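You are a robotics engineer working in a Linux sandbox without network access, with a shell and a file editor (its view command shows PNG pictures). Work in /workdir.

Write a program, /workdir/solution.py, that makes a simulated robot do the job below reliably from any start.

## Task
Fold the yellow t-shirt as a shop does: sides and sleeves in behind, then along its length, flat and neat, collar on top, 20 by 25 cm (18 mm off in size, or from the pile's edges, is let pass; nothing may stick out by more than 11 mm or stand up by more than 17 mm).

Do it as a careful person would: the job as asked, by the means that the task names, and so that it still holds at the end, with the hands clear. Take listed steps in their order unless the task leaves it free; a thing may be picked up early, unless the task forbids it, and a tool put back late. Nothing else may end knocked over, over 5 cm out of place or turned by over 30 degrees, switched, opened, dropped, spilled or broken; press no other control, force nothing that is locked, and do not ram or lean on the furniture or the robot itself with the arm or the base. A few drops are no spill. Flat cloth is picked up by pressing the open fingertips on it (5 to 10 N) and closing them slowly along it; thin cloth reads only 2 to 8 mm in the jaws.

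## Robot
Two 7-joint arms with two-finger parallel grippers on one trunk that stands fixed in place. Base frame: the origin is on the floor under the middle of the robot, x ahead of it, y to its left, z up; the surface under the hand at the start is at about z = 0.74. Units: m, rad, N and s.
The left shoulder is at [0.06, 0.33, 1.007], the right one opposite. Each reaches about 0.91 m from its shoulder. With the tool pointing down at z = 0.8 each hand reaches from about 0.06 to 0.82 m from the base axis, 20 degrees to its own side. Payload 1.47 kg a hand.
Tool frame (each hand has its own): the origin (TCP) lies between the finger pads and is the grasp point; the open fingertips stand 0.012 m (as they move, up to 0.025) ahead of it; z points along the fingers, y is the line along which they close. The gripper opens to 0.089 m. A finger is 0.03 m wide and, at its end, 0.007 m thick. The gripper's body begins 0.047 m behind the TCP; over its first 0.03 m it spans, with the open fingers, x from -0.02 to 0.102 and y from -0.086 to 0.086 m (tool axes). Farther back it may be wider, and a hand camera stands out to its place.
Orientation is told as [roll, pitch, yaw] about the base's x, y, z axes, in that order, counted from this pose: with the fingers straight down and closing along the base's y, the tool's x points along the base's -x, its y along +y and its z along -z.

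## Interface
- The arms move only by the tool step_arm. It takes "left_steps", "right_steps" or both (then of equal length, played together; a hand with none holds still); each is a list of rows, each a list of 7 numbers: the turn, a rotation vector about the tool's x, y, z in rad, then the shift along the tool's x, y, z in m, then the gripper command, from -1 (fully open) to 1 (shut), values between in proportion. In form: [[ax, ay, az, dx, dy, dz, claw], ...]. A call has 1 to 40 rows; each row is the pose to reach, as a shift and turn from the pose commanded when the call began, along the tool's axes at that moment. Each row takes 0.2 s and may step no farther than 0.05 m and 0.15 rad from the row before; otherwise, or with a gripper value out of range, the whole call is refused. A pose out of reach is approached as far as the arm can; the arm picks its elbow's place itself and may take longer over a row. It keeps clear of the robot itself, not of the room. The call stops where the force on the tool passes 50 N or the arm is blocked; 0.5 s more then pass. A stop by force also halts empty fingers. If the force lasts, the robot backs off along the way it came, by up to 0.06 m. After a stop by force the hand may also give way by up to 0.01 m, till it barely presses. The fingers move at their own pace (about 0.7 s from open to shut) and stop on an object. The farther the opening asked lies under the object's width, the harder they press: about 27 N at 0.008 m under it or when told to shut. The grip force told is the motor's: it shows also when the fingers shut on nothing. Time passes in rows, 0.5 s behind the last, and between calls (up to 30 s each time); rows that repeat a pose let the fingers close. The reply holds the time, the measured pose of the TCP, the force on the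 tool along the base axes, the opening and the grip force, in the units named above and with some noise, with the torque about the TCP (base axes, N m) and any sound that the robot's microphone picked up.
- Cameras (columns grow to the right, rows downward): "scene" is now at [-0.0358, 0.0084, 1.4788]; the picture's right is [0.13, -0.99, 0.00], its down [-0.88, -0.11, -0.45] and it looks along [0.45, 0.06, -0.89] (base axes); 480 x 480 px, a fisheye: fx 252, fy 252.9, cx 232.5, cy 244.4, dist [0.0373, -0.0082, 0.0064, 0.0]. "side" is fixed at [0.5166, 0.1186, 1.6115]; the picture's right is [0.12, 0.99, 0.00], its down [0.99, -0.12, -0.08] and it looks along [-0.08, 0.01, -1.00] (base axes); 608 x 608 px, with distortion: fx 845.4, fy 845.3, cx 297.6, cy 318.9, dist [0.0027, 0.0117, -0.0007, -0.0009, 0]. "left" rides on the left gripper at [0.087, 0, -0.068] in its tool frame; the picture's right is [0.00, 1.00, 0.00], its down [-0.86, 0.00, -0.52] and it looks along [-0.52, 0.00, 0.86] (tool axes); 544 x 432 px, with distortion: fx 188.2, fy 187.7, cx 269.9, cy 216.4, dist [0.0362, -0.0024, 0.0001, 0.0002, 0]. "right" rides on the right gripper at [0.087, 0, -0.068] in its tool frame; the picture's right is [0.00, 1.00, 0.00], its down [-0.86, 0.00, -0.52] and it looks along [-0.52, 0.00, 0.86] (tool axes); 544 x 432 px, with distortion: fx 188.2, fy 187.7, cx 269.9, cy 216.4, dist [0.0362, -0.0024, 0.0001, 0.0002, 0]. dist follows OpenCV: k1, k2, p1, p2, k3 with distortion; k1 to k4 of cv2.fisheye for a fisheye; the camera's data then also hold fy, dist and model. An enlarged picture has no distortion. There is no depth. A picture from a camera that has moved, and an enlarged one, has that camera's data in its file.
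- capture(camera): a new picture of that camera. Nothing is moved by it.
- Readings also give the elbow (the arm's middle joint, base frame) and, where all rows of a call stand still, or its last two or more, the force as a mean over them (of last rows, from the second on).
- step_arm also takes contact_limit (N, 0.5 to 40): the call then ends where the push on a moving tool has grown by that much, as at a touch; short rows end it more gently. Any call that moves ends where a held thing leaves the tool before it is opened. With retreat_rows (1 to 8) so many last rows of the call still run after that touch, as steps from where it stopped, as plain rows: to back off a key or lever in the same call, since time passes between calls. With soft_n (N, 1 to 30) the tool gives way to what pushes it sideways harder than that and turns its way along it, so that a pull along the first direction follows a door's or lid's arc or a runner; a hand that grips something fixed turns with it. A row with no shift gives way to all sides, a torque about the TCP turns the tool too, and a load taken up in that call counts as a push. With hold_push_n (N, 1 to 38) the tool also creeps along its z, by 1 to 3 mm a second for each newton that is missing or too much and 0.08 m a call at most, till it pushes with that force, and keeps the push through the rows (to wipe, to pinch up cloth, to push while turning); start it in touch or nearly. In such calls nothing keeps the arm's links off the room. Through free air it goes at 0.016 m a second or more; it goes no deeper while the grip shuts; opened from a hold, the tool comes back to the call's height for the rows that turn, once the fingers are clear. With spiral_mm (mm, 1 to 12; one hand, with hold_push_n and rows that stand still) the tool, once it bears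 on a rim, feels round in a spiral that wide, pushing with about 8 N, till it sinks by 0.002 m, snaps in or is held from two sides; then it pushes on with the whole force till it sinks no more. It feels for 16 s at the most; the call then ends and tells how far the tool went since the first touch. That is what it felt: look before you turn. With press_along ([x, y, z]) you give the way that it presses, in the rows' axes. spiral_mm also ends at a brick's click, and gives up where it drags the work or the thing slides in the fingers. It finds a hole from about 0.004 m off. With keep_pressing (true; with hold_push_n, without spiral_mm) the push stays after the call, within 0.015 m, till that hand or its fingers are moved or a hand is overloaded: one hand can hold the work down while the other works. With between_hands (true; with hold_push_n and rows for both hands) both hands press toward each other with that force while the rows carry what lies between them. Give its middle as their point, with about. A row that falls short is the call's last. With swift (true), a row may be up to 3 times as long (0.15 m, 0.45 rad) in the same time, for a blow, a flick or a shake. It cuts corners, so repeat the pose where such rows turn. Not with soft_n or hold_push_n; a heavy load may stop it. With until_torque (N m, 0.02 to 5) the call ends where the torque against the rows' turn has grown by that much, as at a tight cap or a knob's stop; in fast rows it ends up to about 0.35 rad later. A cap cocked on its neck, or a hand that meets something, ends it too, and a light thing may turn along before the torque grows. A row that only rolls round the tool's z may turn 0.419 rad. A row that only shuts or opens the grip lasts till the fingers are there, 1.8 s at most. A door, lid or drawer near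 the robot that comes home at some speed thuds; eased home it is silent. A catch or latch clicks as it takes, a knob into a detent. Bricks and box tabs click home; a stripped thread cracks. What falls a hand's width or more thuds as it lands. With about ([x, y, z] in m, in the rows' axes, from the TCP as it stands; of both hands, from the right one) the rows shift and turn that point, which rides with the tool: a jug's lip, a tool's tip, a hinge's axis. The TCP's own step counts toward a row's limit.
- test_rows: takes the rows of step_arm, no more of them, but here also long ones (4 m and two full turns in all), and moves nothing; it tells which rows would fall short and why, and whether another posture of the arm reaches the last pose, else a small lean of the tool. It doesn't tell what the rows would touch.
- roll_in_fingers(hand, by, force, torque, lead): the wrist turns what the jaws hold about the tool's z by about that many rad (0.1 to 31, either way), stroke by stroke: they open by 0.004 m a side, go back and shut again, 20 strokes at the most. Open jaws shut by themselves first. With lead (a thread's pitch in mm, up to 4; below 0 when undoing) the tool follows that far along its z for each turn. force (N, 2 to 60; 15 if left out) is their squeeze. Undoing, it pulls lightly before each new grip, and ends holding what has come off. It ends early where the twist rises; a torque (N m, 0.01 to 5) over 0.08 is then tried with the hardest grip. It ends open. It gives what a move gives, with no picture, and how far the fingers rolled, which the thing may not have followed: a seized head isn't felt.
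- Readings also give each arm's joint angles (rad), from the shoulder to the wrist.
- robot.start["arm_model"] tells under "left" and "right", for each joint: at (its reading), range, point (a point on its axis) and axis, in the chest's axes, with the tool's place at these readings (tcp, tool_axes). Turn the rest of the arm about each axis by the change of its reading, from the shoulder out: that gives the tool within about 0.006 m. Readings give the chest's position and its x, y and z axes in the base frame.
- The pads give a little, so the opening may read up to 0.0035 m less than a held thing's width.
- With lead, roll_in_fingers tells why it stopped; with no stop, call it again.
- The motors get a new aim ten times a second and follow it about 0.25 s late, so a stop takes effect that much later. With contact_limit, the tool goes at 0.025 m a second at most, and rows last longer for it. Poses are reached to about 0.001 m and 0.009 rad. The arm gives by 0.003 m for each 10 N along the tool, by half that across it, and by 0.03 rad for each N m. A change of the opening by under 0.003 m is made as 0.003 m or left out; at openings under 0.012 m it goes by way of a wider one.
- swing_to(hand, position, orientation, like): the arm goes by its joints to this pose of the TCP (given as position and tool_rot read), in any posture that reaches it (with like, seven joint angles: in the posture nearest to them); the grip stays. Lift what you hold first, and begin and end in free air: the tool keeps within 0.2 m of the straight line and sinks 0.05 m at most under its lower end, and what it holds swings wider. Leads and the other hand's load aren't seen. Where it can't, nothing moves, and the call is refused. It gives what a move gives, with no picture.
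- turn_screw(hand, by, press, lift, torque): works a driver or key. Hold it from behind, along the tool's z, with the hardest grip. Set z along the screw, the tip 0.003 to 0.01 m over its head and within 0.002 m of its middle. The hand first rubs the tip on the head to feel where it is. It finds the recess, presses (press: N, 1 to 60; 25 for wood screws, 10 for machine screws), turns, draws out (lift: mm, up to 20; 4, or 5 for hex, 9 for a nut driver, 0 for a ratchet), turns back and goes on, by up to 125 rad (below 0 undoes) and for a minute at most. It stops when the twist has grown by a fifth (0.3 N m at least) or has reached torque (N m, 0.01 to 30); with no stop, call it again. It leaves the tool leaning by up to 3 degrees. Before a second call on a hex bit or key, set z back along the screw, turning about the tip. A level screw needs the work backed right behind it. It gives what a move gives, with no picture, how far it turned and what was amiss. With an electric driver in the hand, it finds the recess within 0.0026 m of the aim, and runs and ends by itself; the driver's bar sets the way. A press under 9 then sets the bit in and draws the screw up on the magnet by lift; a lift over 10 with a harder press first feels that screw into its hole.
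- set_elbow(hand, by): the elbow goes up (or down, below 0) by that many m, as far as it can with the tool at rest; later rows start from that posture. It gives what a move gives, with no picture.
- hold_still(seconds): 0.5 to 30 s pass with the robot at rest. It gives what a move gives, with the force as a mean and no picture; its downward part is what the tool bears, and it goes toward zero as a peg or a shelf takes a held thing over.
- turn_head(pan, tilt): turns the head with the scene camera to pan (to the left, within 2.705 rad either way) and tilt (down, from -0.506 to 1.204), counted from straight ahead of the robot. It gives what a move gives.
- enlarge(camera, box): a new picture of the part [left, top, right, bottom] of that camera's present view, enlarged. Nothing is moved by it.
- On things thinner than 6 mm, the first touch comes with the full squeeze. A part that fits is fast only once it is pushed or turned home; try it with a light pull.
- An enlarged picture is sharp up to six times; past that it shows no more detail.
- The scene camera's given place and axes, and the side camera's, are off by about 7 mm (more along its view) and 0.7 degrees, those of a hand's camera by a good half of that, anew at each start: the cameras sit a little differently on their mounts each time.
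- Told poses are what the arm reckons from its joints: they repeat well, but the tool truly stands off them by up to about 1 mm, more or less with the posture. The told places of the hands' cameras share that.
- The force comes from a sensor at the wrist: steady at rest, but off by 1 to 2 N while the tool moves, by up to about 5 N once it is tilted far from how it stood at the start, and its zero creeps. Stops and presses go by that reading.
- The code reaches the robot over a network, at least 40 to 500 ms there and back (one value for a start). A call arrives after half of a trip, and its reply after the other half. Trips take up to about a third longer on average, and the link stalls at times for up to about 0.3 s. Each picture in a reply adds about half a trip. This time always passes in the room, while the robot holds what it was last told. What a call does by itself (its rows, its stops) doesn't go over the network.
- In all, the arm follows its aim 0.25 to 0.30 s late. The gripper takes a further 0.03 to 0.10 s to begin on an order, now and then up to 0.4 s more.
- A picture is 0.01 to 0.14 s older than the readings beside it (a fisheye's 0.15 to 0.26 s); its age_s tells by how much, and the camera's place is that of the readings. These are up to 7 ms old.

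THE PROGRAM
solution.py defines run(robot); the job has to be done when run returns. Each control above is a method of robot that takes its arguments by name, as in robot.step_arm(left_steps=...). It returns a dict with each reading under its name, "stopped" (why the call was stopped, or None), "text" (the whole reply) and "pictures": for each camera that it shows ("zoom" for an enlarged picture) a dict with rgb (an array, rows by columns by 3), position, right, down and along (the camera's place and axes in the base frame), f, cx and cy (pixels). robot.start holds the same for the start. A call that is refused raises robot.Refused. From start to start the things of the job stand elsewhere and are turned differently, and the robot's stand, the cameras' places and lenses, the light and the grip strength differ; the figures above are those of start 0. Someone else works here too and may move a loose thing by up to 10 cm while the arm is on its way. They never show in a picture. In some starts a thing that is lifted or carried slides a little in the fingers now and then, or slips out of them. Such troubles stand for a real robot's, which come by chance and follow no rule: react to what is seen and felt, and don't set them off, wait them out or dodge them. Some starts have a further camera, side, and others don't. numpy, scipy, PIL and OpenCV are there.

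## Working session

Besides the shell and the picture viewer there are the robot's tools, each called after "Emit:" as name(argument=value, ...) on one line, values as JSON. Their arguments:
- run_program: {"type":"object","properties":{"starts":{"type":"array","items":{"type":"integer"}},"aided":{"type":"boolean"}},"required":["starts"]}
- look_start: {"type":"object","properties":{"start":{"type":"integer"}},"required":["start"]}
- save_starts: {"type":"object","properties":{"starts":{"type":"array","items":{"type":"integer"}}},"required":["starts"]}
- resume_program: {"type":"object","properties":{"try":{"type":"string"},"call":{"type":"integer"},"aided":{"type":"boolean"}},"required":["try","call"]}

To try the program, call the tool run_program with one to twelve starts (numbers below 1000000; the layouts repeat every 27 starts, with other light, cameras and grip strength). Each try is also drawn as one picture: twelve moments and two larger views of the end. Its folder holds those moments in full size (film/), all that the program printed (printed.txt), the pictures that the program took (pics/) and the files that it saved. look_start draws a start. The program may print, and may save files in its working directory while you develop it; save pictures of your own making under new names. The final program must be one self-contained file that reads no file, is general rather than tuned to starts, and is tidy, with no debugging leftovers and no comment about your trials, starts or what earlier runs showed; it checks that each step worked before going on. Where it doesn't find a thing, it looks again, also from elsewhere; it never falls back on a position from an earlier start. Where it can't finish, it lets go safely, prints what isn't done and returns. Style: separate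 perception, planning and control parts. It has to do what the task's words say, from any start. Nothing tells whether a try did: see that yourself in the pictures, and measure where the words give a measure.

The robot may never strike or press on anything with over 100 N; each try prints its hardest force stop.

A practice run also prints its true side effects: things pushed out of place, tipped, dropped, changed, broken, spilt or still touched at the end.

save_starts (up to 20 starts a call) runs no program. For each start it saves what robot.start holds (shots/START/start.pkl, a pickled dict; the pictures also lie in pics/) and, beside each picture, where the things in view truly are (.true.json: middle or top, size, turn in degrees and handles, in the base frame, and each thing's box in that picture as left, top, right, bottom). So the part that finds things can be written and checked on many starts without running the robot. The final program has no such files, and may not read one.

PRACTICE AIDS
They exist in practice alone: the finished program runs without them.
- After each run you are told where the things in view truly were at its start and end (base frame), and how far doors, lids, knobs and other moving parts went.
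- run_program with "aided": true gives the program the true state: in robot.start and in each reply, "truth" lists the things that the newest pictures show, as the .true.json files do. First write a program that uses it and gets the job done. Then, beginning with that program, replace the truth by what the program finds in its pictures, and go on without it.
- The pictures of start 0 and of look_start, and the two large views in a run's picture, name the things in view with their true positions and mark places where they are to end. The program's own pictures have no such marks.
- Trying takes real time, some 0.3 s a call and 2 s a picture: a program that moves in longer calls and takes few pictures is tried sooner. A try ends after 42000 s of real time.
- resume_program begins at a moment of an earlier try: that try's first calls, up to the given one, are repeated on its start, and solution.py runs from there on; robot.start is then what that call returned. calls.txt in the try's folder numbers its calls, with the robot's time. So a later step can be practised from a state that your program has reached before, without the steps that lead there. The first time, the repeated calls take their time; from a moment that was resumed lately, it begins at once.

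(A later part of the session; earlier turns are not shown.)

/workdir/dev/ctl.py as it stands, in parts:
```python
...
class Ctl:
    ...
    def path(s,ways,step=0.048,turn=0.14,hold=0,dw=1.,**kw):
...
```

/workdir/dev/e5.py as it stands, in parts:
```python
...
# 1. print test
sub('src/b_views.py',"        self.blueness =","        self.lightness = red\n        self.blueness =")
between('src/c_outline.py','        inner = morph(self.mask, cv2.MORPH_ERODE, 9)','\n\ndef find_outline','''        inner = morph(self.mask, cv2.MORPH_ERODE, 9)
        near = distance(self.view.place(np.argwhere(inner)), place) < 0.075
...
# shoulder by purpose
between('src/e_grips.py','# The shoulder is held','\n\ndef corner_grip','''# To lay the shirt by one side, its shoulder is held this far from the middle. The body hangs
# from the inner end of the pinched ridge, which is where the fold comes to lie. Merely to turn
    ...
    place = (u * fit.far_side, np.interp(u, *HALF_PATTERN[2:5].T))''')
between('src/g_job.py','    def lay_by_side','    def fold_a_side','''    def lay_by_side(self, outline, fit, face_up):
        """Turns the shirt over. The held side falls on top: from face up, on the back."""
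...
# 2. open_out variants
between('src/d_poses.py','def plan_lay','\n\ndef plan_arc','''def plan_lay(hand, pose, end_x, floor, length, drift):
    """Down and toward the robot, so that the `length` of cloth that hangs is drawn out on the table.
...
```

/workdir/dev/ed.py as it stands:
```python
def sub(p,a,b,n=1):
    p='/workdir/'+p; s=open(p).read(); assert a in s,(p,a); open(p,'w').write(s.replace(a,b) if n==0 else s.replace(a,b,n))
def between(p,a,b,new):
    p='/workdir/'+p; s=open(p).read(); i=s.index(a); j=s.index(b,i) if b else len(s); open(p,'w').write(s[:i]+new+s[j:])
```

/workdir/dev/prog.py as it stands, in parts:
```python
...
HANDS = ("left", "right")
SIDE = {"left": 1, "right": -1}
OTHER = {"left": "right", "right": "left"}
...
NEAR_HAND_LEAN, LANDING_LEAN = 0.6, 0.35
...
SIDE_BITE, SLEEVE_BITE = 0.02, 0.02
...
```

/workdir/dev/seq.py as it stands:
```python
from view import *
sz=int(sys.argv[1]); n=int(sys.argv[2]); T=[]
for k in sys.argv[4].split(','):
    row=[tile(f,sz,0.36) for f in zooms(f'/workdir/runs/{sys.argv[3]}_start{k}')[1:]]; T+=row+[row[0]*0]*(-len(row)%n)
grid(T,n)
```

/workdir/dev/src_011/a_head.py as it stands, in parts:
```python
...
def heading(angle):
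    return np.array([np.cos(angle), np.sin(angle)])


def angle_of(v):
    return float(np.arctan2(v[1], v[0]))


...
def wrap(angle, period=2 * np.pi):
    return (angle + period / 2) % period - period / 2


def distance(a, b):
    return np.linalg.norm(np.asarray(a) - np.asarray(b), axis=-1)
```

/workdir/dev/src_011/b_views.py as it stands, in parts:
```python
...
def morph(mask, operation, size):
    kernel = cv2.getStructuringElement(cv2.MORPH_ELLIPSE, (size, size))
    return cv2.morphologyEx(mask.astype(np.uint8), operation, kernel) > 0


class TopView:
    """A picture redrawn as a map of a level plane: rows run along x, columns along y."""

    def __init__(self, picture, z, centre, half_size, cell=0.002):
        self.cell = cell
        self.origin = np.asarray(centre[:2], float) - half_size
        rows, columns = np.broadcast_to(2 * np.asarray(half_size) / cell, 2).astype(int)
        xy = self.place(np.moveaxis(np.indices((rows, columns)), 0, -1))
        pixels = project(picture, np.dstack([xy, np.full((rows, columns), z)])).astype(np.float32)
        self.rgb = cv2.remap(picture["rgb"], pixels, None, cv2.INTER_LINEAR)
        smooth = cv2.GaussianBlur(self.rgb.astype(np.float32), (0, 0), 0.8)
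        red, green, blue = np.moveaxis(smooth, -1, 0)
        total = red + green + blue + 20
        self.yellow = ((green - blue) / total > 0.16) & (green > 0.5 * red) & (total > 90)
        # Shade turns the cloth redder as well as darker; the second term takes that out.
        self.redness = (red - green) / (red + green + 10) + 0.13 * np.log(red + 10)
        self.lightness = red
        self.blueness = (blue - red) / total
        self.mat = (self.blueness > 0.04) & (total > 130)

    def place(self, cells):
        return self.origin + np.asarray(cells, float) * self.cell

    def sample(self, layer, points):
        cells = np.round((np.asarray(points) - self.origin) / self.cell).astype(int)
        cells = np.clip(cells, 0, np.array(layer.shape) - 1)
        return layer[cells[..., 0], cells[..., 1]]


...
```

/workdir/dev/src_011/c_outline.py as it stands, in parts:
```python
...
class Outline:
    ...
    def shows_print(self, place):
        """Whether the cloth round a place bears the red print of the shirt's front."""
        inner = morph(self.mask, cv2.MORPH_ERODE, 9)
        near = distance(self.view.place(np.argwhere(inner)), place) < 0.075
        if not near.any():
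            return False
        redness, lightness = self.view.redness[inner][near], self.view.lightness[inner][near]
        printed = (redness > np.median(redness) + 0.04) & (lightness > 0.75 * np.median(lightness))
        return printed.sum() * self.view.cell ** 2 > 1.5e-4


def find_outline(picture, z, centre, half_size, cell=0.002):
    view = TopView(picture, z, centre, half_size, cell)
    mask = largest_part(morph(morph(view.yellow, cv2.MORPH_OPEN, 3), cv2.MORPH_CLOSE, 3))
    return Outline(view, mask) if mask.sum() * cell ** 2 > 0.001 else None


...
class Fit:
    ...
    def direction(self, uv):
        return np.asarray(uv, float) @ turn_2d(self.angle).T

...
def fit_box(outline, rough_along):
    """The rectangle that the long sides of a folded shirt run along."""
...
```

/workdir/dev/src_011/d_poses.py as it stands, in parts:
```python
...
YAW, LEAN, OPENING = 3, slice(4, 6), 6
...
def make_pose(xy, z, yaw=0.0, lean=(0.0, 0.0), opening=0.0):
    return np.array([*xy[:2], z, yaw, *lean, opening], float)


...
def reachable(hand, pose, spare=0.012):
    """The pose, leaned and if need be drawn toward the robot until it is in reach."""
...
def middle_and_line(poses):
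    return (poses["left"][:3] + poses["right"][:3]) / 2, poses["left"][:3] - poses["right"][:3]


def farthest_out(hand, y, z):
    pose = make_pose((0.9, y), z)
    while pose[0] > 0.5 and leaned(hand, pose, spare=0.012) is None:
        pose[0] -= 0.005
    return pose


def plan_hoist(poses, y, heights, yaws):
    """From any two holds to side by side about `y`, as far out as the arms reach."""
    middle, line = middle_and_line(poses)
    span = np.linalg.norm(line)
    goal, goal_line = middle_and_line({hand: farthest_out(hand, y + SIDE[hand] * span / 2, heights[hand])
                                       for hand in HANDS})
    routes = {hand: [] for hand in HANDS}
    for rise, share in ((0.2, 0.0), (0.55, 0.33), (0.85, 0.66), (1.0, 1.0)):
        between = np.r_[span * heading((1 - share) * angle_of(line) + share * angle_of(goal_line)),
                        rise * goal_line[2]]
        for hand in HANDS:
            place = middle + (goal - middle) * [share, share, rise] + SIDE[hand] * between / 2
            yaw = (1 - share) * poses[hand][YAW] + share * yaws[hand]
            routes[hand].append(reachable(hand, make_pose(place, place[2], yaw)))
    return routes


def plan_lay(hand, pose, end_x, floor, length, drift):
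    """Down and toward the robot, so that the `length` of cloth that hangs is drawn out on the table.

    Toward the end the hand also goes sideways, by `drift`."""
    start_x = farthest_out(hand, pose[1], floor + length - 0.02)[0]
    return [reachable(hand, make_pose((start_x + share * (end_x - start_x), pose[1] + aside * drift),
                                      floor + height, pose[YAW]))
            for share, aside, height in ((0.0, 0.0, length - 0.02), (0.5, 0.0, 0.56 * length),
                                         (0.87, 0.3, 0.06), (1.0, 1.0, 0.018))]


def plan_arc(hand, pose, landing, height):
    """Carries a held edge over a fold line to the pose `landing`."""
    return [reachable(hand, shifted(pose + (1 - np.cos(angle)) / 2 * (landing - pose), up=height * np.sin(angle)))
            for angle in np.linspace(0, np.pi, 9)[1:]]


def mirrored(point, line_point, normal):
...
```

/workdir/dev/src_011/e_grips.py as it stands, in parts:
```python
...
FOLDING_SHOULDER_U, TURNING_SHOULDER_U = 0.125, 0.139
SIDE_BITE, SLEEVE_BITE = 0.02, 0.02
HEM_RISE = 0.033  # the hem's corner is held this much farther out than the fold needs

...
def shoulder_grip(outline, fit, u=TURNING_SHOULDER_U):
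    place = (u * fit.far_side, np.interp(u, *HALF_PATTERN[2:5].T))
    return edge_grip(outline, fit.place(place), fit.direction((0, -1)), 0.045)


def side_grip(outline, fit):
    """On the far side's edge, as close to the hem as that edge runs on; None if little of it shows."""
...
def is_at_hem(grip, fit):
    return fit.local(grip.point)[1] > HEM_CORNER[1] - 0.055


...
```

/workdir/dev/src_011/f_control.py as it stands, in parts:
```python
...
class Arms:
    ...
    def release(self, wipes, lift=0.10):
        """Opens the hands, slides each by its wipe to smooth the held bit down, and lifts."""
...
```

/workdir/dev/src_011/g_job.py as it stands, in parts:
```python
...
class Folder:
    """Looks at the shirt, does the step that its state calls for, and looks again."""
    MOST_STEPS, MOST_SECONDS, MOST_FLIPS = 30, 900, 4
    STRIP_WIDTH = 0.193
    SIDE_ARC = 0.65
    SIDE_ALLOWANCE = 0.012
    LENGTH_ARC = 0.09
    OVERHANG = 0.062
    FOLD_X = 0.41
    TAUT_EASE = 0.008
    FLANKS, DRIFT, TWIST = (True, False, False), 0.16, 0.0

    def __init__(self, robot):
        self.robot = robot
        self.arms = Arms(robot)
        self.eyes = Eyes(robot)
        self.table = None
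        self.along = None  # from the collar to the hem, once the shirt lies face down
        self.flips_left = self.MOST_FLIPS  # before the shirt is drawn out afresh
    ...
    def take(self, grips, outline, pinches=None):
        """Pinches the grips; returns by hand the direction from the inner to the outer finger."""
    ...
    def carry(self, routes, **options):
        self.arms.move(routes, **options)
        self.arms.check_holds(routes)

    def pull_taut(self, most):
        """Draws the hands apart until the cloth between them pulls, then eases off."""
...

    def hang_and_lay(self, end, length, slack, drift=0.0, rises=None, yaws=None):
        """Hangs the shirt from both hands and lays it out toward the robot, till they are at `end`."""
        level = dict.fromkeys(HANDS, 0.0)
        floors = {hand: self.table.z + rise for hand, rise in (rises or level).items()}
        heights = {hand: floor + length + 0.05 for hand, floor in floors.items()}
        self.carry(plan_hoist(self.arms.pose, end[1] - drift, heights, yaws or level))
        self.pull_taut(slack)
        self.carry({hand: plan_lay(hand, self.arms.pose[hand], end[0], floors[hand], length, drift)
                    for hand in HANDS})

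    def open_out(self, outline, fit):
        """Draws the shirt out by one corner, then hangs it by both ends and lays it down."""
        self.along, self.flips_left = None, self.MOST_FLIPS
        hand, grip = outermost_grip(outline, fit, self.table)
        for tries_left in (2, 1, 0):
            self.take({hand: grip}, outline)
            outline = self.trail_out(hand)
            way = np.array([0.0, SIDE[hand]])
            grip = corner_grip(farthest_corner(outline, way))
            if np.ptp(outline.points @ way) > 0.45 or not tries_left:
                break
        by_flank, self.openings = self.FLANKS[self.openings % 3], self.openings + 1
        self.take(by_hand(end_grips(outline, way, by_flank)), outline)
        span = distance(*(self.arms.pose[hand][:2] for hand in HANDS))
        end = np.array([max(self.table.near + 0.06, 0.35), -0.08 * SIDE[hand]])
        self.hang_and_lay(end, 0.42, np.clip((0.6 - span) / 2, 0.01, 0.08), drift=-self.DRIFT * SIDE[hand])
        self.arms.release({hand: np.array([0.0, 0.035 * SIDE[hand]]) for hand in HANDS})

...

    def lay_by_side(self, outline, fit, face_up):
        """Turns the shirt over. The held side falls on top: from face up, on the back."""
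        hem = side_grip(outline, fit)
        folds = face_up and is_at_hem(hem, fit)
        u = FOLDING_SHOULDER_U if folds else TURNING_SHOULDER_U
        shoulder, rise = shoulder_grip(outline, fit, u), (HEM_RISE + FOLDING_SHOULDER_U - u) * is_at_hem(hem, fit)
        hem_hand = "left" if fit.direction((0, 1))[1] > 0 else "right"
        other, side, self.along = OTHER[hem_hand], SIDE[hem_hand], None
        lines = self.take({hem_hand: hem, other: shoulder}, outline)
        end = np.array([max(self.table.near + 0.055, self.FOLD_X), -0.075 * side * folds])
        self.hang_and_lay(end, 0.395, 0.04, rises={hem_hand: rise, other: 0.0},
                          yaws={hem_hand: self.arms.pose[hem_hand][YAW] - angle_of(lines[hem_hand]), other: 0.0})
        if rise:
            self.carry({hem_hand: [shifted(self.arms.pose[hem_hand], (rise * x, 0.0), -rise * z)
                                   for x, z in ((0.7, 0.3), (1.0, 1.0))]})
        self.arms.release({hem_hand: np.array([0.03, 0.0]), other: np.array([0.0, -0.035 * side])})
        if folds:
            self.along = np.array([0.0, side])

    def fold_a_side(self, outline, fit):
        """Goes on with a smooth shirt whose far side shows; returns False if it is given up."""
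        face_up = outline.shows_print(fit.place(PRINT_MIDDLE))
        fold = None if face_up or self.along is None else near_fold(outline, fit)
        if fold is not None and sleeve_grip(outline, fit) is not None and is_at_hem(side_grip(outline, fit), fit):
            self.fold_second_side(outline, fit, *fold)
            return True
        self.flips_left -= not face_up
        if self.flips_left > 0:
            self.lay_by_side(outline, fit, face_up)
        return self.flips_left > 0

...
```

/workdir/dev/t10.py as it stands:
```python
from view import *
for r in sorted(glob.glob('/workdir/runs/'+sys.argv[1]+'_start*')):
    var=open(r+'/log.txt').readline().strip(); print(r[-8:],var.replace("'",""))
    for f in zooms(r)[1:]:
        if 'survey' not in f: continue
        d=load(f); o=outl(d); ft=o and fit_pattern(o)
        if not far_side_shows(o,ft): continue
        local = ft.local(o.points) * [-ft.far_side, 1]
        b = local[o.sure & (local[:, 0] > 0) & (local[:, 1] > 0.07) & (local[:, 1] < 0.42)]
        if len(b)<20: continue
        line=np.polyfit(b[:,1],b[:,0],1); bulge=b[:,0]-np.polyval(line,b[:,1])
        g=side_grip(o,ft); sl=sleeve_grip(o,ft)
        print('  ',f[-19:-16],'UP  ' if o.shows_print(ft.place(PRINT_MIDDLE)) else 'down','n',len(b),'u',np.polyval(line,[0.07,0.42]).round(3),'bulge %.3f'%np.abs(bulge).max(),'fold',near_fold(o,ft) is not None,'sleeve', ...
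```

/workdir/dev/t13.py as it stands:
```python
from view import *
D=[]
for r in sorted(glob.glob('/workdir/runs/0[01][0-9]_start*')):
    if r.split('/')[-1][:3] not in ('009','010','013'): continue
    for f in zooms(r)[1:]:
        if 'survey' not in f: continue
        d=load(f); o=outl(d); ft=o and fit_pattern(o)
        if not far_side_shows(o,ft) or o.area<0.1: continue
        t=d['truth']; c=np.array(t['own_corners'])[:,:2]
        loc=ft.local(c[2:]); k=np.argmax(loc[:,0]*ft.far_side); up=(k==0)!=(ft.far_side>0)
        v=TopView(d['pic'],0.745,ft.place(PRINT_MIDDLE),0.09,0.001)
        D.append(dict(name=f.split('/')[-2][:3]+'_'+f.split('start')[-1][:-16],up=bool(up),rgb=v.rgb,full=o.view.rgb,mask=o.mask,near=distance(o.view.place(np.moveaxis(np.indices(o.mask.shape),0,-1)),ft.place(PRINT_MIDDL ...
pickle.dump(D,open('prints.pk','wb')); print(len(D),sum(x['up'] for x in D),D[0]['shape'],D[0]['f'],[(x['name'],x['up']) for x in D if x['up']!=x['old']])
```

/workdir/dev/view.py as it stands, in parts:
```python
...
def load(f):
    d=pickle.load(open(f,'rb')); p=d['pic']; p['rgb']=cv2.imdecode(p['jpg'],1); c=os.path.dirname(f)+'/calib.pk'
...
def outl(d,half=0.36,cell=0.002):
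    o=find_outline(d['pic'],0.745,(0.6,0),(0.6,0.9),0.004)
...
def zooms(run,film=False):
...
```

```bash
cd /workdir/dev; cat > e6.py <<'EOF'
from ed import *
between('src/b_views.py','        # Shade turns the cloth','        self.blueness =','')
between('src/c_outline.py','        inner = morph(self.mask, cv2.MORPH_ERODE, 9)','\n\ndef find_outline','''        inner = morph(self.mask, cv2.MORPH_ERODE, 9)
        near = distance(self.view.place(np.moveaxis(np.indices(inner.shape), 0, -1)), place) < 0.07
        if not (inner & near).any():
            return False
        red, green, _ = np.moveaxis(np.log(blur(self.view.rgb, 0.8) + 8), -1, 0)
        # Light and shade change the cloth's hue too; the plain cloth shows by how much.
        plain = inner & ~near
        light = np.clip(green, *np.percentile(green[plain], [0.2, 99.8]))
        redness = red - green - np.polyval(np.polyfit(light[plain], (red - green)[plain], 2), light)
        redness -= blur(redness * inner, 12) / (blur(inner, 12) + 1e-6)
        printed = inner & near & (redness > 0.05) & (green > np.median(green[inner & near]) - 0.8)
        return printed.sum() * self.view.cell ** 2 > 8e-5
''')
sub('src/b_views.py','''        smooth = cv2.GaussianBlur(self.rgb.astype(np.float32), (0, 0), 0.8)
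        red, green, blue = np.moveaxis(smooth, -1, 0)''','''        red, green, blue = np.moveaxis(blur(self.rgb, 0.8), -1, 0)''')
sub('src/b_views.py','class TopView:','''def blur(image, sigma):
    return cv2.GaussianBlur(image.astype(np.float32), (0, 0), sigma)


class TopView:''')
between('src/d_poses.py','def plan_hoist','\n\ndef plan_arc','''def plan_hoist(poses, y, heights, yaws):
    """From any two holds to side by side about `y`, as far out as both arms reach."""
    middle, line = middle_and_line(poses)
    span = np.linalg.norm(line)
    goals = {hand: farthest_out(hand, y + SIDE[hand] * span / 2, heights[hand]) for hand in HANDS}
    goal, goal_line = middle_and_line(goals)
    goal[0] -= abs(goal_line[0]) / 2
    routes = {hand: [] for hand in HANDS}
    for rise, share in ((0.2, 0.0), (0.55, 0.33), (0.85, 0.66), (1.0, 1.0)):
        between = np.r_[span * heading((1 - share) * angle_of(line) + share * np.pi / 2), rise * goal_line[2]]
        for hand in HANDS:
            place = middle + (goal - middle) * [share, share, rise] + SIDE[hand] * between / 2
            yaw = (1 - share) * poses[hand][YAW] + share * yaws[hand]
            routes[hand].append(reachable(hand, make_pose(place, place[2], yaw)))
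    return routes


@dataclass
class Lay:
    """One hand's part in laying the shirt: its extra height while that hangs, its yaw, where it ends."""
    end_x: float
    rise: float = 0.0
    yaw: float = 0.0


def plan_lay(poses, lays, table_z, length):
    """Down and toward the robot, so that the `length` of cloth that hangs is drawn out on the table."""
    start_x = min(farthest_out(hand, poses[hand][1], table_z + lay.rise + length - 0.02)[0]
                  for hand, lay in lays.items())
    stages = ((0.0, length - 0.02, 1.0), (0.5, 0.56 * length, 0.85), (0.87, 0.06, 0.4), (1.0, 0.018, 0.2))
    return {hand: [reachable(hand, make_pose((start_x + share * (lay.end_x - start_x), poses[hand][1]),
                                             table_z + height + risen * lay.rise, lay.yaw))
                   for share, height, risen in stages] for hand, lay in lays.items()}
''')
between('src/g_job.py','    def hang_and_lay','    def open_out','''    def hang_and_lay(self, lays, y, length, slack):
        """Hangs the shirt from both hands, to either side of `y`, and lays it out toward the robot."""
        heights = {hand: self.table.z + lay.rise + length + 0.05 for hand, lay in lays.items()}
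        self.carry(plan_hoist(self.arms.pose, y, heights, {hand: lay.yaw for hand, lay in lays.items()}))
        self.pull_taut(slack)
        self.carry(plan_lay(self.arms.pose, lays, self.table.z, length))

''')
between('src/g_job.py','        end = np.array([max(self.table.near + 0.06','        self.arms.release({hand: np.array([0.0, 0.035','''        lays = dict.fromkeys(HANDS, Lay(max(self.table.near + 0.06, 0.35)))
        self.hang_and_lay(lays, -0.08 * SIDE[hand], 0.42, np.clip((0.6 - span) / 2, 0.01, 0.08))
''')
between('src/g_job.py','    def lay_by_side','    def fold_a_side','''    def lay_by_side(self, outline, fit, face_up):
        """Turns the shirt over. The held side falls on top: from face up, on the back.

        The hem is held farther from the middle than the shoulder, so its hand runs ahead to keep
        the shirt straight, and then turns back to lay that end of the flap."""
        hem = side_grip(outline, fit)
        folds = face_up and is_at_hem(hem, fit)
        spare = 0.0 if folds else TURNING_SHOULDER_U - FOLDING_SHOULDER_U
        hem_hand = "left" if fit.direction((0, 1))[1] > 0 else "right"
        other, side, self.along = OTHER[hem_hand], SIDE[hem_hand], None
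        lines = self.take({hem_hand: hem, other: shoulder_grip(outline, fit, FOLDING_SHOULDER_U + spare)}, outline)
        end_x = max(self.table.near + 0.06, self.FOLD_X)
        yaw = self.arms.pose[hem_hand][YAW] - angle_of(lines[hem_hand])
        lays = {hem_hand: Lay(end_x - HEM_LEAD + spare, HEM_RISE - spare, yaw), other: Lay(end_x)}
        self.hang_and_lay(lays, -0.075 * side * folds, 0.395, 0.04)
        pose = self.arms.pose[hem_hand]
        landing = make_pose(pose[:2] + [HEM_RETURN - 2 * spare, 0.0], self.table.z + 0.018, yaw)
        self.carry({hem_hand: plan_arc(hem_hand, pose, landing, HEM_ARC)[1::2]})
        self.arms.release({hem_hand: np.array([0.03, 0.0]), other: np.array([0.0, -0.035 * side])})
        if folds:
            self.along = np.array([0.0, side])

''')
sub('src/e_grips.py',"HEM_RISE = 0.033  # the hem's corner is held this much farther out than the fold needs","HEM_RISE, HEM_LEAD, HEM_RETURN, HEM_ARC = 0.045, 0.075, 0.125, 0.035")
sub('src/g_job.py','    FLANKS, DRIFT, TWIST = (True, False, False), 0.16, 0.0','    FLANKS, TWIST = (False, True, False), -0.8')
sub('src/g_job.py','OVERHANG = 0.062','OVERHANG = 0.072')
EOF
python e6.py && python build.py && python t13.py | cut -c1-300; N=6 ./mm.sh 1 10 12 17; cat > t16.py <<'EOF'
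from view import *
for r in sorted(glob.glob('/workdir/runs/'+sys.argv[1]+'_start*')):
    fs=zooms(r,True); I=[i for i,f in enumerate(fs) if 'second_side' in f]
    for i in I:
        if i+1>=len(fs) or 'survey' not in fs[i+1]: continue
        o=outl(load(fs[i+1])); b=fit_box(o,np.array([0,1.])); 
        if b is None: continue
        s=(o.filling-b.centre)@b.along; w=(o.filling-b.centre)@b.across; t=load(fs[i+1])['truth']; n=np.array(t['neck'][:2])-b.centre; sg=np.sign(n@b.along)
        print(r[-8:],'strip %.3f x %.3f out %.3f'%(b.width,b.length,b.stick_out),'widths collar..hem',[round(np.ptp(w[np.abs(s*sg-a)<0.01])*1e3) for a in(0.17,0.1,0,-0.1,-0.2)],'neck off %.3f'%(n@b.across),'top',round((t['top_z']-0.74)*1e3))
EOF
python t16.py 013; python t16.py 010
```

```text
111 44 (435, 544, 3) 301.7 []
1: open_out@41 first@90 flip@120 first@151 second_side@180 length@209 end 251.0 folded to 0.213 by 0.231 m, stick-out 0.007
1: 194 right err 0.000 jump 0.23 q [-0.9  0.2  1.2  2.6 -0.2  0.1 -1.8] at [ 0.47 -0.16  0.79]
1: 196 right err 0.000 jump 0.09 q [-0.8  0.2  1.1  2.7 -0.2  0.  -1.8] at [ 0.46 -0.16  0.77]
1: 196 right err 0.000 jump 0.09 q [-0.9  0.2  1.1  2.7 -0.2  0.  -1.8] at [ 0.45 -0.16  0.77]
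1: 196 right err 0.000 jump 0.08 q [-0.9  0.2  1.2  2.7 -0.2  0.  -1.9] at [ 0.45 -0.17  0.77]
1: 196 right err 0.000 jump 0.26 q [-1.2  0.2  1.5  2.8 -0.2  0.  -1.9] at [ 0.44 -0.18  0.77]
10: open_out@41 open_out@113 flip@162 first@192 second_side@225 length@250 end 295.4 folded to 0.216 by 0.228 m, stick-out 0.012
10: 181 left err 0.000 jump 0.56 q [ 1.6  0.2 -1.2  2.5  0.3  0.6 -1.4] at [0.43 0.19 0.78]
10: 236 left err 0.000 jump 0.03 q [ 0.2  0.4  0.1  2.3 -0.5  0.1 -0.9] at [0.57 0.15 0.76]
10: 236 right err 0.000 jump 0.26 q [-0.8  0.3  1.1  2.6 -0.9  0.1 -1.2] at [ 0.44 -0.14  0.77]
10: 237 left err 0.000 jump 0.03 q [ 0.2  0.4  0.1  2.3 -0.5  0.1 -0.9] at [0.56 0.15 0.76]
10: 237 right err 0.000 jump 0.08 q [-0.9  0.3  1.1  2.7 -0.8  0.1 -1.3] at [ 0.43 -0.14  0.77]
17: open_out@42 flip@93 first@123 second_side@152 length@181 end 223.0 folded to 0.198 by 0.248 m, stick-out 0.008
17: 154 left err 0.000 jump 0.20 q [ 2.9 -1.  -2.2  1.2 -0.8  1.4 -0.9] at [0.68 0.13 0.82]
17: 168 right err 0.000 jump 0.06 q [-0.8  0.3  1.   2.6 -0.5  0.1 -1.8] at [ 0.49 -0.18  0.77]
17: 168 right err 0.000 jump 0.05 q [-1.   0.3  1.1  2.6 -0.4  0.1 -1.8] at [ 0.48 -0.19  0.77]
17: 193 arms gap 0.017 [array([0.44, 0.11, 0.84]), array([0.6 , 0.13, 0.84])]
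17: 193 arms gap 0.004 [array([0.45, 0.15, 0.81]), array([0.6 , 0.18, 0.82])]
12: open_out@42 flip@90 open_out@121 flip@194 first@224 flip@257 first@287 second_side@320 LIMIT end 332.4
start120 strip 0.202 x 0.466 out 0.017 widths collar..hem [191, 193, 203, 219, 216] neck off -0.003 top 44
_start54 strip 0.193 x 0.480 out 0.006 widths collar..hem [187, 196, 198, 197, 193] neck off 0.006 top 32
_start55 strip 0.196 x 0.475 out 0.008 widths collar..hem [191, 198, 202, 202, 189] neck off -0.002 top 39
_start58 strip 0.204 x 0.478 out 0.006 widths collar..hem [214, 211, 209, 197, 189] neck off -0.004 top 44
_start47 strip 0.192 x 0.474 out 0.005 widths collar..hem [190, 191, 199, 196, 193] neck off 0.010 top 46
_start49 strip 0.191 x 0.470 out 0.005 widths collar..hem [187, 191, 192, 198, 193] neck off 0.016 top 34
```

```bash
cd /workdir/dev; grep -n "Setback" /tmp/m_start12/log.txt /tmp/m_start10/log.txt; python seq.py 200 9 /tmp/m 12 2>/dev/null || python view.py 220 8 /tmp/m 12,10 survey 0.36
```

```text
(no output)
```

View /workdir/dev/t.png

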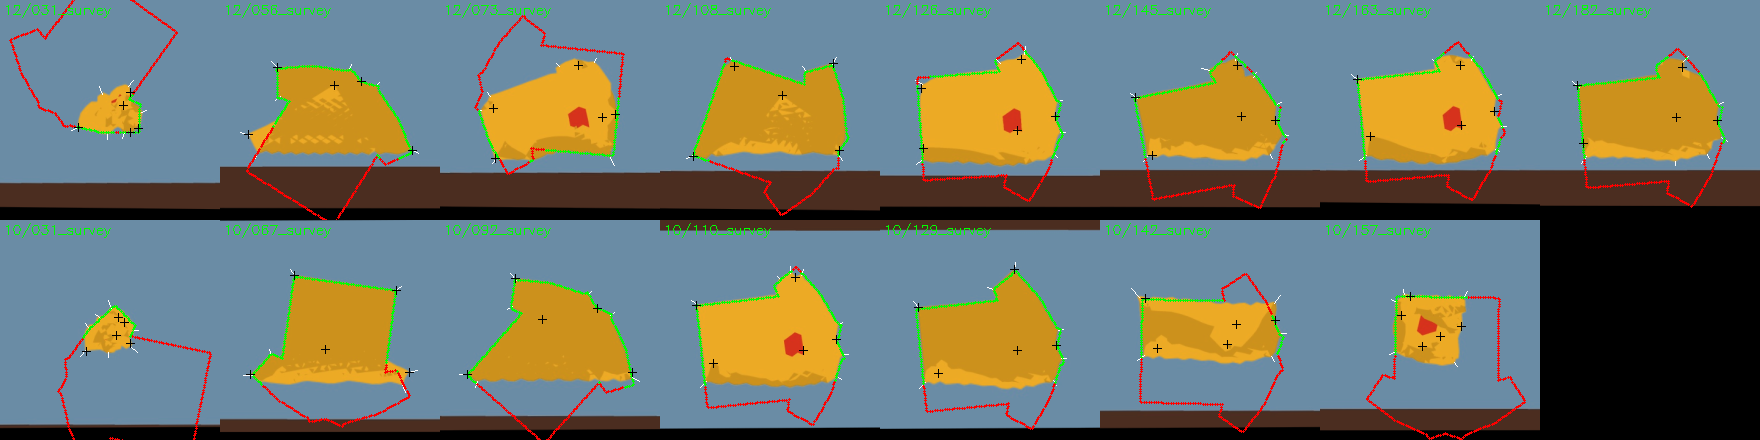

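```bash
cd /workdir; python - <<'EOF'
import sys; sys.path.insert(0,'dev')
from ed import *
sub('src/g_job.py','self.table.near + 0.06, self.FOLD_X','self.table.near + 0.055, self.FOLD_X')
sub('src/g_job.py','STRIP_WIDTH = 0.193','STRIP_WIDTH = 0.191')
EOF
python dev/build.py; cat > solution.py <<'EOF'
import sys,os
sys.path.insert(0,'/workdir/dev')
import wrap
def run(robot):
    k=[63,64,65,67,68,69,70,71,72,73,74,93].index(int(os.getcwd().split('start')[-1]))
    v=dict(HEM_RISE=(0.045,0.065,0.03)[k%3],HEM_LEAD=(0.075,0.095,0.055)[k%3],TAUT_EASE=(0.008,0.003)[k//3%2],SIDE_BITE=(0.02,0.026)[k%2],LENGTH_ARC=(0.08,0.11)[k//2%2],LANDING_LEAN=(0.35,0.55)[k//6%2])
    wrap.run(robot,v,limit=250)
EOF
cp -r src dev/src_014
```

```text
(no output)
```

Emit:
run_program(starts=[63,64,65,67,68,69,70,71,72,73,74,93], aided=true)

```text
start 63: the program ran to its end; ended at 208 s after 127 calls; force stops 0; side effects: none; picture: runs/014_start63/film.png
truly, at the start (base frame, m): yellow t-shirt middle [0.48, -0.146, 0.766], its own corners (two of the hem, then the upper outer ends) [[0.424, -0.167, 0.746], [0.453, -0.121, 0.742], [0.489, -0.18, 0.741], [0.485, 0.0, 0.747]], the middle of its top edge [0.522, -0.11, 0.742], 20% lying open
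truly, at the end (base frame, m): yellow t-shirt middle [0.494, 0.066, 0.754], its own corners (two of the hem, then the upper outer ends) [[0.466, 0.155, 0.747], [0.536, 0.147, 0.75], [0.471, 0.093, 0.745], [0.527, 0.107, 0.76]], the middle of its top edge [0.481, 0.184, 0.742], 27% lying open
open_out@36 flip@85 first@116 second_side@145 length@172 end 208.3 folded to 0.202 by 0.257 m, stick-out 0.005

start 64: the program ran to its end; ended at 189 s after 110 calls; force stops 0; side effects: none; picture: runs/014_start64/film.png
truly, at the start (base frame, m): yellow t-shirt middle [0.527, -0.169, 0.766], its own corners (two of the hem, then the upper outer ends) [[0.468, -0.17, 0.746], [0.51, -0.136, 0.742], [0.524, -0.204, 0.741], [0.58, -0.033, 0.747]], the middle of its top edge [0.579, -0.149, 0.742], 20% lying open
truly, at the end (base frame, m): yellow t-shirt middle [0.464, -0.09, 0.754], its own corners (two of the hem, then the upper outer ends) [[0.518, -0.191, 0.742], [0.444, -0.183, 0.749], [0.479, -0.088, 0.755], [0.401, -0.105, 0.758]], the middle of its top edge [0.482, -0.208, 0.742], 26% lying open
open_out@38 first@90 second_side@120 length@149 end 189.0 folded to 0.201 by 0.255 m, stick-out 0.003

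start 65: the program ran to its end; ended at 246 s after 127 calls; force stops 0; side effects: none; picture: runs/014_start65/film.png
truly, at the start (base frame, m): yellow t-shirt middle [0.515, 0.086, 0.766], its own corners (two of the hem, then the upper outer ends) [[0.457, 0.072, 0.746], [0.491, 0.114, 0.742], [0.52, 0.052, 0.741], [0.537, 0.231, 0.747]], the middle of its top edge [0.561, 0.118, 0.742], 20% lying open
truly, at the end (base frame, m): yellow t-shirt middle [0.52, 0.064, 0.754], its own corners (two of the hem, then the upper outer ends) [[0.492, 0.152, 0.753], [0.558, 0.143, 0.748], [0.496, 0.094, 0.749], [0.512, 0.069, 0.75]], the middle of its top edge [0.508, 0.187, 0.742], 28% lying open
open_out@45 flip@102 first@137 second_side@171 length@201 end 245.8 folded to 0.208 by 0.252 m, stick-out 0.012

start 67: the program ran to its end; ended at 212 s after 127 calls; force stops 0; side effects: none; picture: runs/014_start67/film.png
truly, at the start (base frame, m): yellow t-shirt middle [0.577, 0.06, 0.766], its own corners (two of the hem, then the upper outer ends) [[0.518, 0.049, 0.746], [0.554, 0.09, 0.742], [0.58, 0.025, 0.741], [0.606, 0.203, 0.747]], the middle of its top edge [0.624, 0.089, 0.742], 20% lying open
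truly, at the end (base frame, m): yellow t-shirt middle [0.503, 0.077, 0.753], its own corners (two of the hem, then the upper outer ends) [[0.484, 0.154, 0.748], [0.566, 0.161, 0.75], [0.464, 0.084, 0.749], [0.514, 0.099, 0.757]], the middle of its top edge [0.515, 0.217, 0.742], 29% lying open
open_out@38 flip@83 first@114 second_side@145 length@172 end 211.3 folded to 0.199 by 0.263 m, stick-out 0.005

start 68: the program ran to its end; ended at 252 s after 119 calls; force stops 0; side effects: none; picture: runs/014_start68/film.png
truly, at the start (base frame, m): yellow t-shirt middle [0.593, 0.19, 0.766], its own corners (two of the hem, then the upper outer ends) [[0.539, 0.165, 0.746], [0.563, 0.213, 0.742], [0.604, 0.157, 0.741], [0.586, 0.336, 0.747]], the middle of its top edge [0.632, 0.23, 0.742], 20% lying open
truly, at the end (base frame, m): yellow t-shirt middle [0.474, 0.08, 0.754], its own corners (two of the hem, then the upper outer ends) [[0.451, 0.159, 0.746], [0.505, 0.169, 0.746], [0.458, 0.075, 0.748], [0.481, 0.097, 0.763]], the middle of its top edge [0.466, 0.216, 0.742], 28% lying open
open_out@52 flip@112 first@151 second_side@188 length@221 LIMIT end 250.6

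start 69: the program ran to its end; ended at 263 s after 132 calls; force stops 0; side effects: none; picture: runs/014_start69/film.png
truly, at the start (base frame, m): yellow t-shirt middle [0.575, -0.024, 0.766], its own corners (two of the hem, then the upper outer ends) [[0.517, -0.039, 0.746], [0.549, 0.004, 0.742], [0.58, -0.058, 0.741], [0.593, 0.121, 0.747]], the middle of its top edge [0.62, 0.009, 0.742], 20% lying open
truly, at the end (base frame, m): yellow t-shirt middle [0.523, 0.075, 0.754], its own corners (two of the hem, then the upper outer ends) [[0.507, 0.152, 0.747], [0.58, 0.154, 0.747], [0.485, 0.077, 0.748], [0.535, 0.105, 0.756]], the middle of its top edge [0.539, 0.208, 0.742], 28% lying open
open_out@46 flip@103 first@139 second_side@174 length@200 let_go@206 length@216 end 262.8 folded to 0.195 by 0.267 m, stick-out 0.007

start 70: the program ran to its end; ended at 251 s after 128 calls; force stops 0; side effects: none; picture: runs/014_start70/film.png
truly, at the start (base frame, m): yellow t-shirt middle [0.568, 0.126, 0.766], its own corners (two of the hem, then the upper outer ends) [[0.521, 0.091, 0.746], [0.535, 0.143, 0.742], [0.586, 0.096, 0.741], [0.532, 0.268, 0.747]], the middle of its top edge [0.598, 0.173, 0.742], 20% lying open
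truly, at the end (base frame, m): yellow t-shirt middle [0.5, 0.072, 0.754], its own corners (two of the hem, then the upper outer ends) [[0.47, 0.144, 0.747], [0.565, 0.155, 0.748], [0.472, 0.07, 0.745], [0.531, 0.102, 0.759]], the middle of its top edge [0.521, 0.199, 0.742], 29% lying open
open_out@46 flip@105 first@138 second_side@173 length@207 end 250.8 folded to 0.213 by 0.258 m, stick-out 0.007

start 71: the program ran to its end; ended at 212 s after 128 calls; force stops 0; side effects: none; picture: runs/014_start71/film.png
truly, at the start (base frame, m): yellow t-shirt middle [0.566, -0.004, 0.766], its own corners (two of the hem, then the upper outer ends) [[0.507, -0.011, 0.746], [0.545, 0.027, 0.742], [0.566, -0.039, 0.741], [0.606, 0.137, 0.747]], the middle of its top edge [0.615, 0.022, 0.742], 21% lying open
truly, at the end (base frame, m): yellow t-shirt middle [0.492, 0.086, 0.754], its own corners (two of the hem, then the upper outer ends) [[0.469, 0.157, 0.746], [0.548, 0.174, 0.749], [0.471, 0.08, 0.75], [0.525, 0.117, 0.759]], the middle of its top edge [0.483, 0.211, 0.742], 27% lying open
open_out@37 flip@86 first@115 second_side@144 length@174 end 211.8 folded to 0.213 by 0.256 m, stick-out 0.013

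start 72: the program ran to its end; ended at 239 s after 129 calls; force stops 0; side effects: none; picture: runs/014_start72/film.png
truly, at the start (base frame, m): yellow t-shirt middle [0.464, -0.08, 0.766], its own corners (two of the hem, then the upper outer ends) [[0.409, -0.101, 0.746], [0.437, -0.055, 0.742], [0.473, -0.114, 0.741], [0.469, 0.066, 0.747]], the middle of its top edge [0.506, -0.043, 0.742], 21% lying open
truly, at the end (base frame, m): yellow t-shirt middle [0.517, 0.075, 0.754], its own corners (two of the hem, then the upper outer ends) [[0.493, 0.153, 0.746], [0.58, 0.164, 0.75], [0.488, 0.08, 0.745], [0.546, 0.104, 0.759]], the middle of its top edge [0.521, 0.196, 0.742], 27% lying open
open_out@42 flip@95 first@129 second_side@160 length@193 end 238.3 folded to 0.206 by 0.252 m, stick-out 0.008

start 73: the program ran to its end; ended at 216 s after 127 calls; force stops 0; side effects: none; picture: runs/014_start73/film.png
truly, at the start (base frame, m): yellow t-shirt middle [0.579, -0.029, 0.766], its own corners (two of the hem, then the upper outer ends) [[0.526, -0.055, 0.746], [0.549, -0.007, 0.742], [0.591, -0.061, 0.741], [0.569, 0.117, 0.747]], the middle of its top edge [0.617, 0.012, 0.742], 20% lying open
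truly, at the end (base frame, m): yellow t-shirt middle [0.509, 0.077, 0.753], its own corners (two of the hem, then the upper outer ends) [[0.488, 0.161, 0.747], [0.584, 0.161, 0.748], [0.504, 0.089, 0.746], [0.545, 0.091, 0.765]], the middle of its top edge [0.487, 0.203, 0.749], 28% lying open
open_out@38 flip@88 first@119 second_side@149 length@177 end 215.4 folded to 0.201 by 0.251 m, stick-out 0.006

start 74: the program ran to its end; ended at 227 s after 128 calls; force stops 0; side effects: none; picture: runs/014_start74/film.png
truly, at the start (base frame, m): yellow t-shirt middle [0.529, 0.04, 0.766], its own corners (two of the hem, then the upper outer ends) [[0.469, 0.038, 0.746], [0.51, 0.072, 0.742], [0.526, 0.005, 0.741], [0.579, 0.177, 0.747]], the middle of its top edge [0.58, 0.062, 0.742], 20% lying open
truly, at the end (base frame, m): yellow t-shirt middle [0.483, 0.08, 0.753], its own corners (two of the hem, then the upper outer ends) [[0.451, 0.154, 0.747], [0.53, 0.162, 0.747], [0.456, 0.099, 0.748], [0.473, 0.098, 0.758]], the middle of its top edge [0.475, 0.213, 0.742], 29% lying open
open_out@39 flip@91 first@122 second_side@153 length@185 end 227.0 folded to 0.205 by 0.261 m, stick-out 0.003

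start 93: the program ran to its end; ended at 216 s after 127 calls; force stops 0; side effects: none; picture: runs/014_start93/film.png
truly, at the start (base frame, m): yellow t-shirt middle [0.655, 0.139, 0.766], its own corners (two of the hem, then the upper outer ends) [[0.613, 0.095, 0.746], [0.619, 0.149, 0.742], [0.677, 0.112, 0.741], [0.594, 0.272, 0.747]], the middle of its top edge [0.676, 0.19, 0.742], 20% lying open
truly, at the end (base frame, m): yellow t-shirt middle [0.578, 0.07, 0.753], its own corners (two of the hem, then the upper outer ends) [[0.571, 0.145, 0.747], [0.65, 0.146, 0.751], [0.572, 0.042, 0.745], [0.601, 0.089, 0.759]], the middle of its top edge [0.595, 0.213, 0.742], 29% lying open
open_out@40 flip@90 first@121 second_side@151 length@177 end 216.2 folded to 0.202 by 0.266 m, stick-out 0.004
```

```bash
cd /workdir/dev; python hm.py 320 6 '014_*'; cp t.png t1.png; python t16.py 014; grep -h Setback ../runs/014_*/log.txt; python t12.py 014 | cut -c1-8,16-; python t10.py 014 | grep -v "^   056" | cut -c1-150
```

```text
014_start63 pct 5/50/95/99.5 [11. 26. 36. 59.] top 49 rect [212, 256] truth edges [0.242 0.186 0.211 0.2  ]
014_start64 pct 5/50/95/99.5 [12. 25. 36. 39.] top 41 rect [203, 255] truth edges [0.236 0.197 0.21  0.172]
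014_start65 pct 5/50/95/99.5 [12. 25. 40. 44.] top 47 rect [219, 250] truth edges [0.236 0.191 0.225 0.191]
014_start67 pct 5/50/95/99.5 [ 7. 22. 30. 48.] top 35 rect [207, 263] truth edges [0.192 0.24  0.203 0.244]
014_start69 pct 5/50/95/99.5 [15. 27. 39. 42.] top 41 rect [201, 267] truth edges [0.189 0.234 0.196 0.239]
014_start70 pct 5/50/95/99.5 [12. 25. 36. 39.] top 40 rect [223, 256] truth edges [0.179 0.228 0.216 0.243]
014_start71 pct 5/50/95/99.5 [15. 30. 37. 40.] top 39 rect [227, 258] truth edges [0.243 0.162 0.239 0.203]
014_start72 pct 5/50/95/99.5 [17. 28. 42. 59.] top 45 rect [210, 250] truth edges [0.178 0.225 0.204 0.235]
014_start73 pct 5/50/95/99.5 [ 9. 22. 33. 35.] top 37 rect [207, 254] truth edges [0.227 0.182 0.235 0.202]
014_start74 pct 5/50/95/99.5 [ 9. 23. 40. 57.] top 44 rect [204, 261] truth edges [0.247 0.187 0.242 0.204]
014_start93 pct 5/50/95/99.5 [ 8. 25. 40. 47.] top 47 rect [203, 269] truth edges [0.176 0.244 0.192 0.239]
_start63 strip 0.194 x 0.473 out 0.007 widths collar..hem [187, 199, 202, 197, 191] neck off -0.018 top 46
_start64 strip 0.190 x 0.470 out 0.003 widths collar..hem [182, 188, 190, 192, 182] neck off 0.019 top 42
_start65 strip 0.199 x 0.480 out 0.011 widths collar..hem [201, 198, 202, 201, 201] neck off -0.019 top 35
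_start67 strip 0.192 x 0.481 out 0.005 widths collar..hem [186, 188, 196, 196, 190] neck off 0.009 top 36
_start68 strip 0.194 x 0.484 out 0.006 widths collar..hem [190, 195, 203, 197, 188] neck off 0.003 top 33
_start69 strip 0.193 x 0.488 out 0.004 widths collar..hem [191, 195, 197, 196, 193] neck off 0.005 top 35
_start70 strip 0.209 x 0.476 out 0.008 widths collar..hem [203, 215, 217, 209, 199] neck off 0.017 top 46
_start71 strip 0.200 x 0.481 out 0.004 widths collar..hem [194, 200, 204, 200, 196] neck off 0.003 top 40
_start72 strip 0.199 x 0.480 out 0.011 widths collar..hem [193, 208, 207, 205, 193] neck off -0.000 top 40
_start73 strip 0.195 x 0.478 out 0.004 widths collar..hem [194, 188, 198, 199, 195] neck off -0.026 top 37
_start74 strip 0.199 x 0.483 out 0.006 widths collar..hem [200, 192, 200, 200, 198] neck off -0.006 top 32
_start93 strip 0.193 x 0.486 out 0.005 widths collar..hem [190, 195, 197, 194, 195] neck off 0.006 top 36
Setback: an arm fell short of its pose
_start63 | H1 r -5 z 2 w22 | H0 r 11 z 2 w 6 | H1 r 19 z 2 w 6 
_start64 | H1 r-22 z 2 w13 | H0 r  9 z 5 w 7 
_start65 | H1 r-38 z 7 w22 | H0 r 10 z 8 w 7 | H1 r  4 z 3 w28 | H1 r 99 z13 w24 
_start67 | H1 r-23 z 2 w15 | H0 r 22 z 2 w 8 | H1 r 16 z 4 w 7 | H1 r 45 z16 w28 
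_start68 | H1 r-31 z 2 w24 | H0 r  6 z 2 w 6 | H1 r  7 z 2 w 7 
_start69 | H1 r -9 z 7 w25 | H0 r 17 z 2 w 7 | H1 r 22 z 2 w11 
_start70 | H1 r 15 z 5 w18 | H0 r 21 z 2 w 5 | H1 r 23 z 2 w 8 
_start71 | H1 r  2 z 7 w17 | H0 r  9 z 2 w 5 | H1 r 24 z 2 w15 
_start72 | H1 r 13 z 2 w19 | H0 r 20 z 2 w 7 | H1 r 19 z 2 w14 
_start73 | H1 r-14 z 3 w20 | H0 r 23 z 2 w 7 | H1 r 27 z 2 w 9 
_start74 | H1 r  7 z10 w13 | H0 r  6 z 2 w 6 | H1 r 11 z 2 w 8 
_start93 | H1 r-31 z13 w16 | H0 r 11 z 2 w 5 | H1 r 11 z 7 w 5 
_start63 {HEM_RISE: 0.045, HEM_LEAD: 0.075, TAUT_EASE: 0.008, SIDE_BITE: 0.02, LENGTH_ARC: 0.08, LANDING_LEAN: 0.35}
   074 UP   n 89 u [0.123 0.094] bulge 0.004 fold True sleeve True hem True ang 0.08 match 0.64 xmin 0.380
   092 down n 90 u [0.078 0.113] bulge 0.007 fold True sleeve True hem True ang -0.14 match 0.63 xmin 0.372
_start64 {HEM_RISE: 0.065, HEM_LEAD: 0.095, TAUT_EASE: 0.008, SIDE_BITE: 0.026, LENGTH_ARC: 0.08, LANDING_LEAN: 0.35}
   057 UP   n 114 u [ 0.29  -0.101] bulge 0.095 fold False sleeve True hem True ang -0.96 match 0.61 xmin 0.320
   075 down n 90 u [0.106 0.09 ] bulge 0.004 fold True sleeve True hem True ang -0.07 match 0.59 xmin 0.370
_start65 {HEM_RISE: 0.03, HEM_LEAD: 0.055, TAUT_EASE: 0.008, SIDE_BITE: 0.02, LENGTH_ARC: 0.11, LANDING_LEAN: 0.35}
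   074 UP   n 90 u [0.12 0.08] bulge 0.003 fold True sleeve True hem True ang 0.08 match 0.58 xmin 0.380
   092 down n 90 u [0.084 0.106] bulge 0.004 fold True sleeve True hem True ang -0.12 match 0.63 xmin 0.380
   105 down n 91 u [0.052 0.022] bulge 0.005 fold False sleeve False hem True ang -0.16 match 0.36 xmin 0.382
_start67 {HEM_RISE: 0.045, HEM_LEAD: 0.075, TAUT_EASE: 0.003, SIDE_BITE: 0.026, LENGTH_ARC: 0.11, LANDING_LEAN: 0.35}
   074 UP   n 90 u [0.117 0.087] bulge 0.006 fold True sleeve True hem True ang 0.09 match 0.59 xmin 0.392
   092 down n 90 u [0.099 0.096] bulge 0.004 fold True sleeve True hem True ang 0.00 match 0.62 xmin 0.398
   105 down n 89 u [0.033 0.024] bulge 0.004 fold False sleeve False hem True ang 0.01 match 0.33 xmin 0.400
_start68 {HEM_RISE: 0.065, HEM_LEAD: 0.095, TAUT_EASE: 0.003, SIDE_BITE: 0.02, LENGTH_ARC: 0.08, LANDING_LEAN: 0.35}
   074 UP   n 89 u [0.114 0.086] bulge 0.002 fold True sleeve True hem True ang 0.12 match 0.57 xmin 0.368
   092 down n 90 u [0.098 0.103] bulge 0.005 fold True sleeve True hem True ang 0.03 match 0.62 xmin 0.378
_start69 {HEM_RISE: 0.03, HEM_LEAD: 0.055, TAUT_EASE: 0.003, SIDE_BITE: 0.026, LENGTH_ARC: 0.08, LANDING_LEAN: 0.35}
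   074 UP   n 92 u [0.13 0.08] bulge 0.004 fold True sleeve True hem True ang 0.05 match 0.62 xmin 0.396
   092 down n 92 u [0.106 0.1  ] bulge 0.005 fold True sleeve True hem True ang -0.06 match 0.62 xmin 0.400
_start70 {HEM_RISE: 0.045, HEM_LEAD: 0.075, TAUT_EASE: 0.008, SIDE_BITE: 0.02, LENGTH_ARC: 0.11, LANDING_LEAN: 0.55}
   074 UP   n 90 u [0.111 0.096] bulge 0.002 fold True sleeve True hem True ang -0.00 match 0.63 xmin 0.374
   092 down n 90 u [0.099 0.104] bulge 0.002 fold True sleeve True hem True ang -0.05 match 0.63 xmin 0.384
_start71 {HEM_RISE: 0.065, HEM_LEAD: 0.095, TAUT_EASE: 0.008, SIDE_BITE: 0.026, LENGTH_ARC: 0.11, LANDING_LEAN: 0.55}
   074 UP   n 90 u [0.103 0.108] bulge 0.002 fold True sleeve True hem True ang 0.02 match 0.64 xmin 0.388
   092 down n 67 u [0.1   0.099] bulge 0.004 fold True sleeve True hem True ang 0.02 match 0.62 xmin 0.388
_start72 {HEM_RISE: 0.03, HEM_LEAD: 0.055, TAUT_EASE: 0.008, SIDE_BITE: 0.02, LENGTH_ARC: 0.08, LANDING_LEAN: 0.55}
   074 UP   n 91 u [0.116 0.103] bulge 0.002 fold True sleeve True hem True ang -0.07 match 0.64 xmin 0.378
   092 down n 91 u [0.094 0.104] bulge 0.004 fold True sleeve True hem True ang -0.10 match 0.61 xmin 0.386
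_start73 {HEM_RISE: 0.045, HEM_LEAD: 0.075, TAUT_EASE: 0.003, SIDE_BITE: 0.026, LENGTH_ARC: 0.08, LANDING_LEAN: 0.55}
   074 UP   n 90 u [0.119 0.101] bulge 0.005 fold True sleeve True hem True ang 0.04 match 0.63 xmin 0.408
   092 down n 90 u [0.067 0.089] bulge 0.004 fold True sleeve True hem True ang -0.09 match 0.61 xmin 0.386
_start74 {HEM_RISE: 0.065, HEM_LEAD: 0.095, TAUT_EASE: 0.003, SIDE_BITE: 0.02, LENGTH_ARC: 0.11, LANDING_LEAN: 0.55}
   074 UP   n 88 u [0.114 0.115] bulge 0.002 fold True sleeve True hem True ang 0.01 match 0.64 xmin 0.376
   092 down n 91 u [0.091 0.101] bulge 0.005 fold True sleeve True hem True ang 0.02 match 0.63 xmin 0.384
_start93 {HEM_RISE: 0.03, HEM_LEAD: 0.055, TAUT_EASE: 0.003, SIDE_BITE: 0.026, LENGTH_ARC: 0.11, LANDING_LEAN: 0.55}
   074 UP   n 90 u [0.124 0.082] bulge 0.004 fold True sleeve True hem True ang 0.05 match 0.59 xmin 0.444
   092 down n 89 u [0.102 0.09 ] bulge 0.006 fold True sleeve True hem True ang -0.03 match 0.62 xmin 0.454
```

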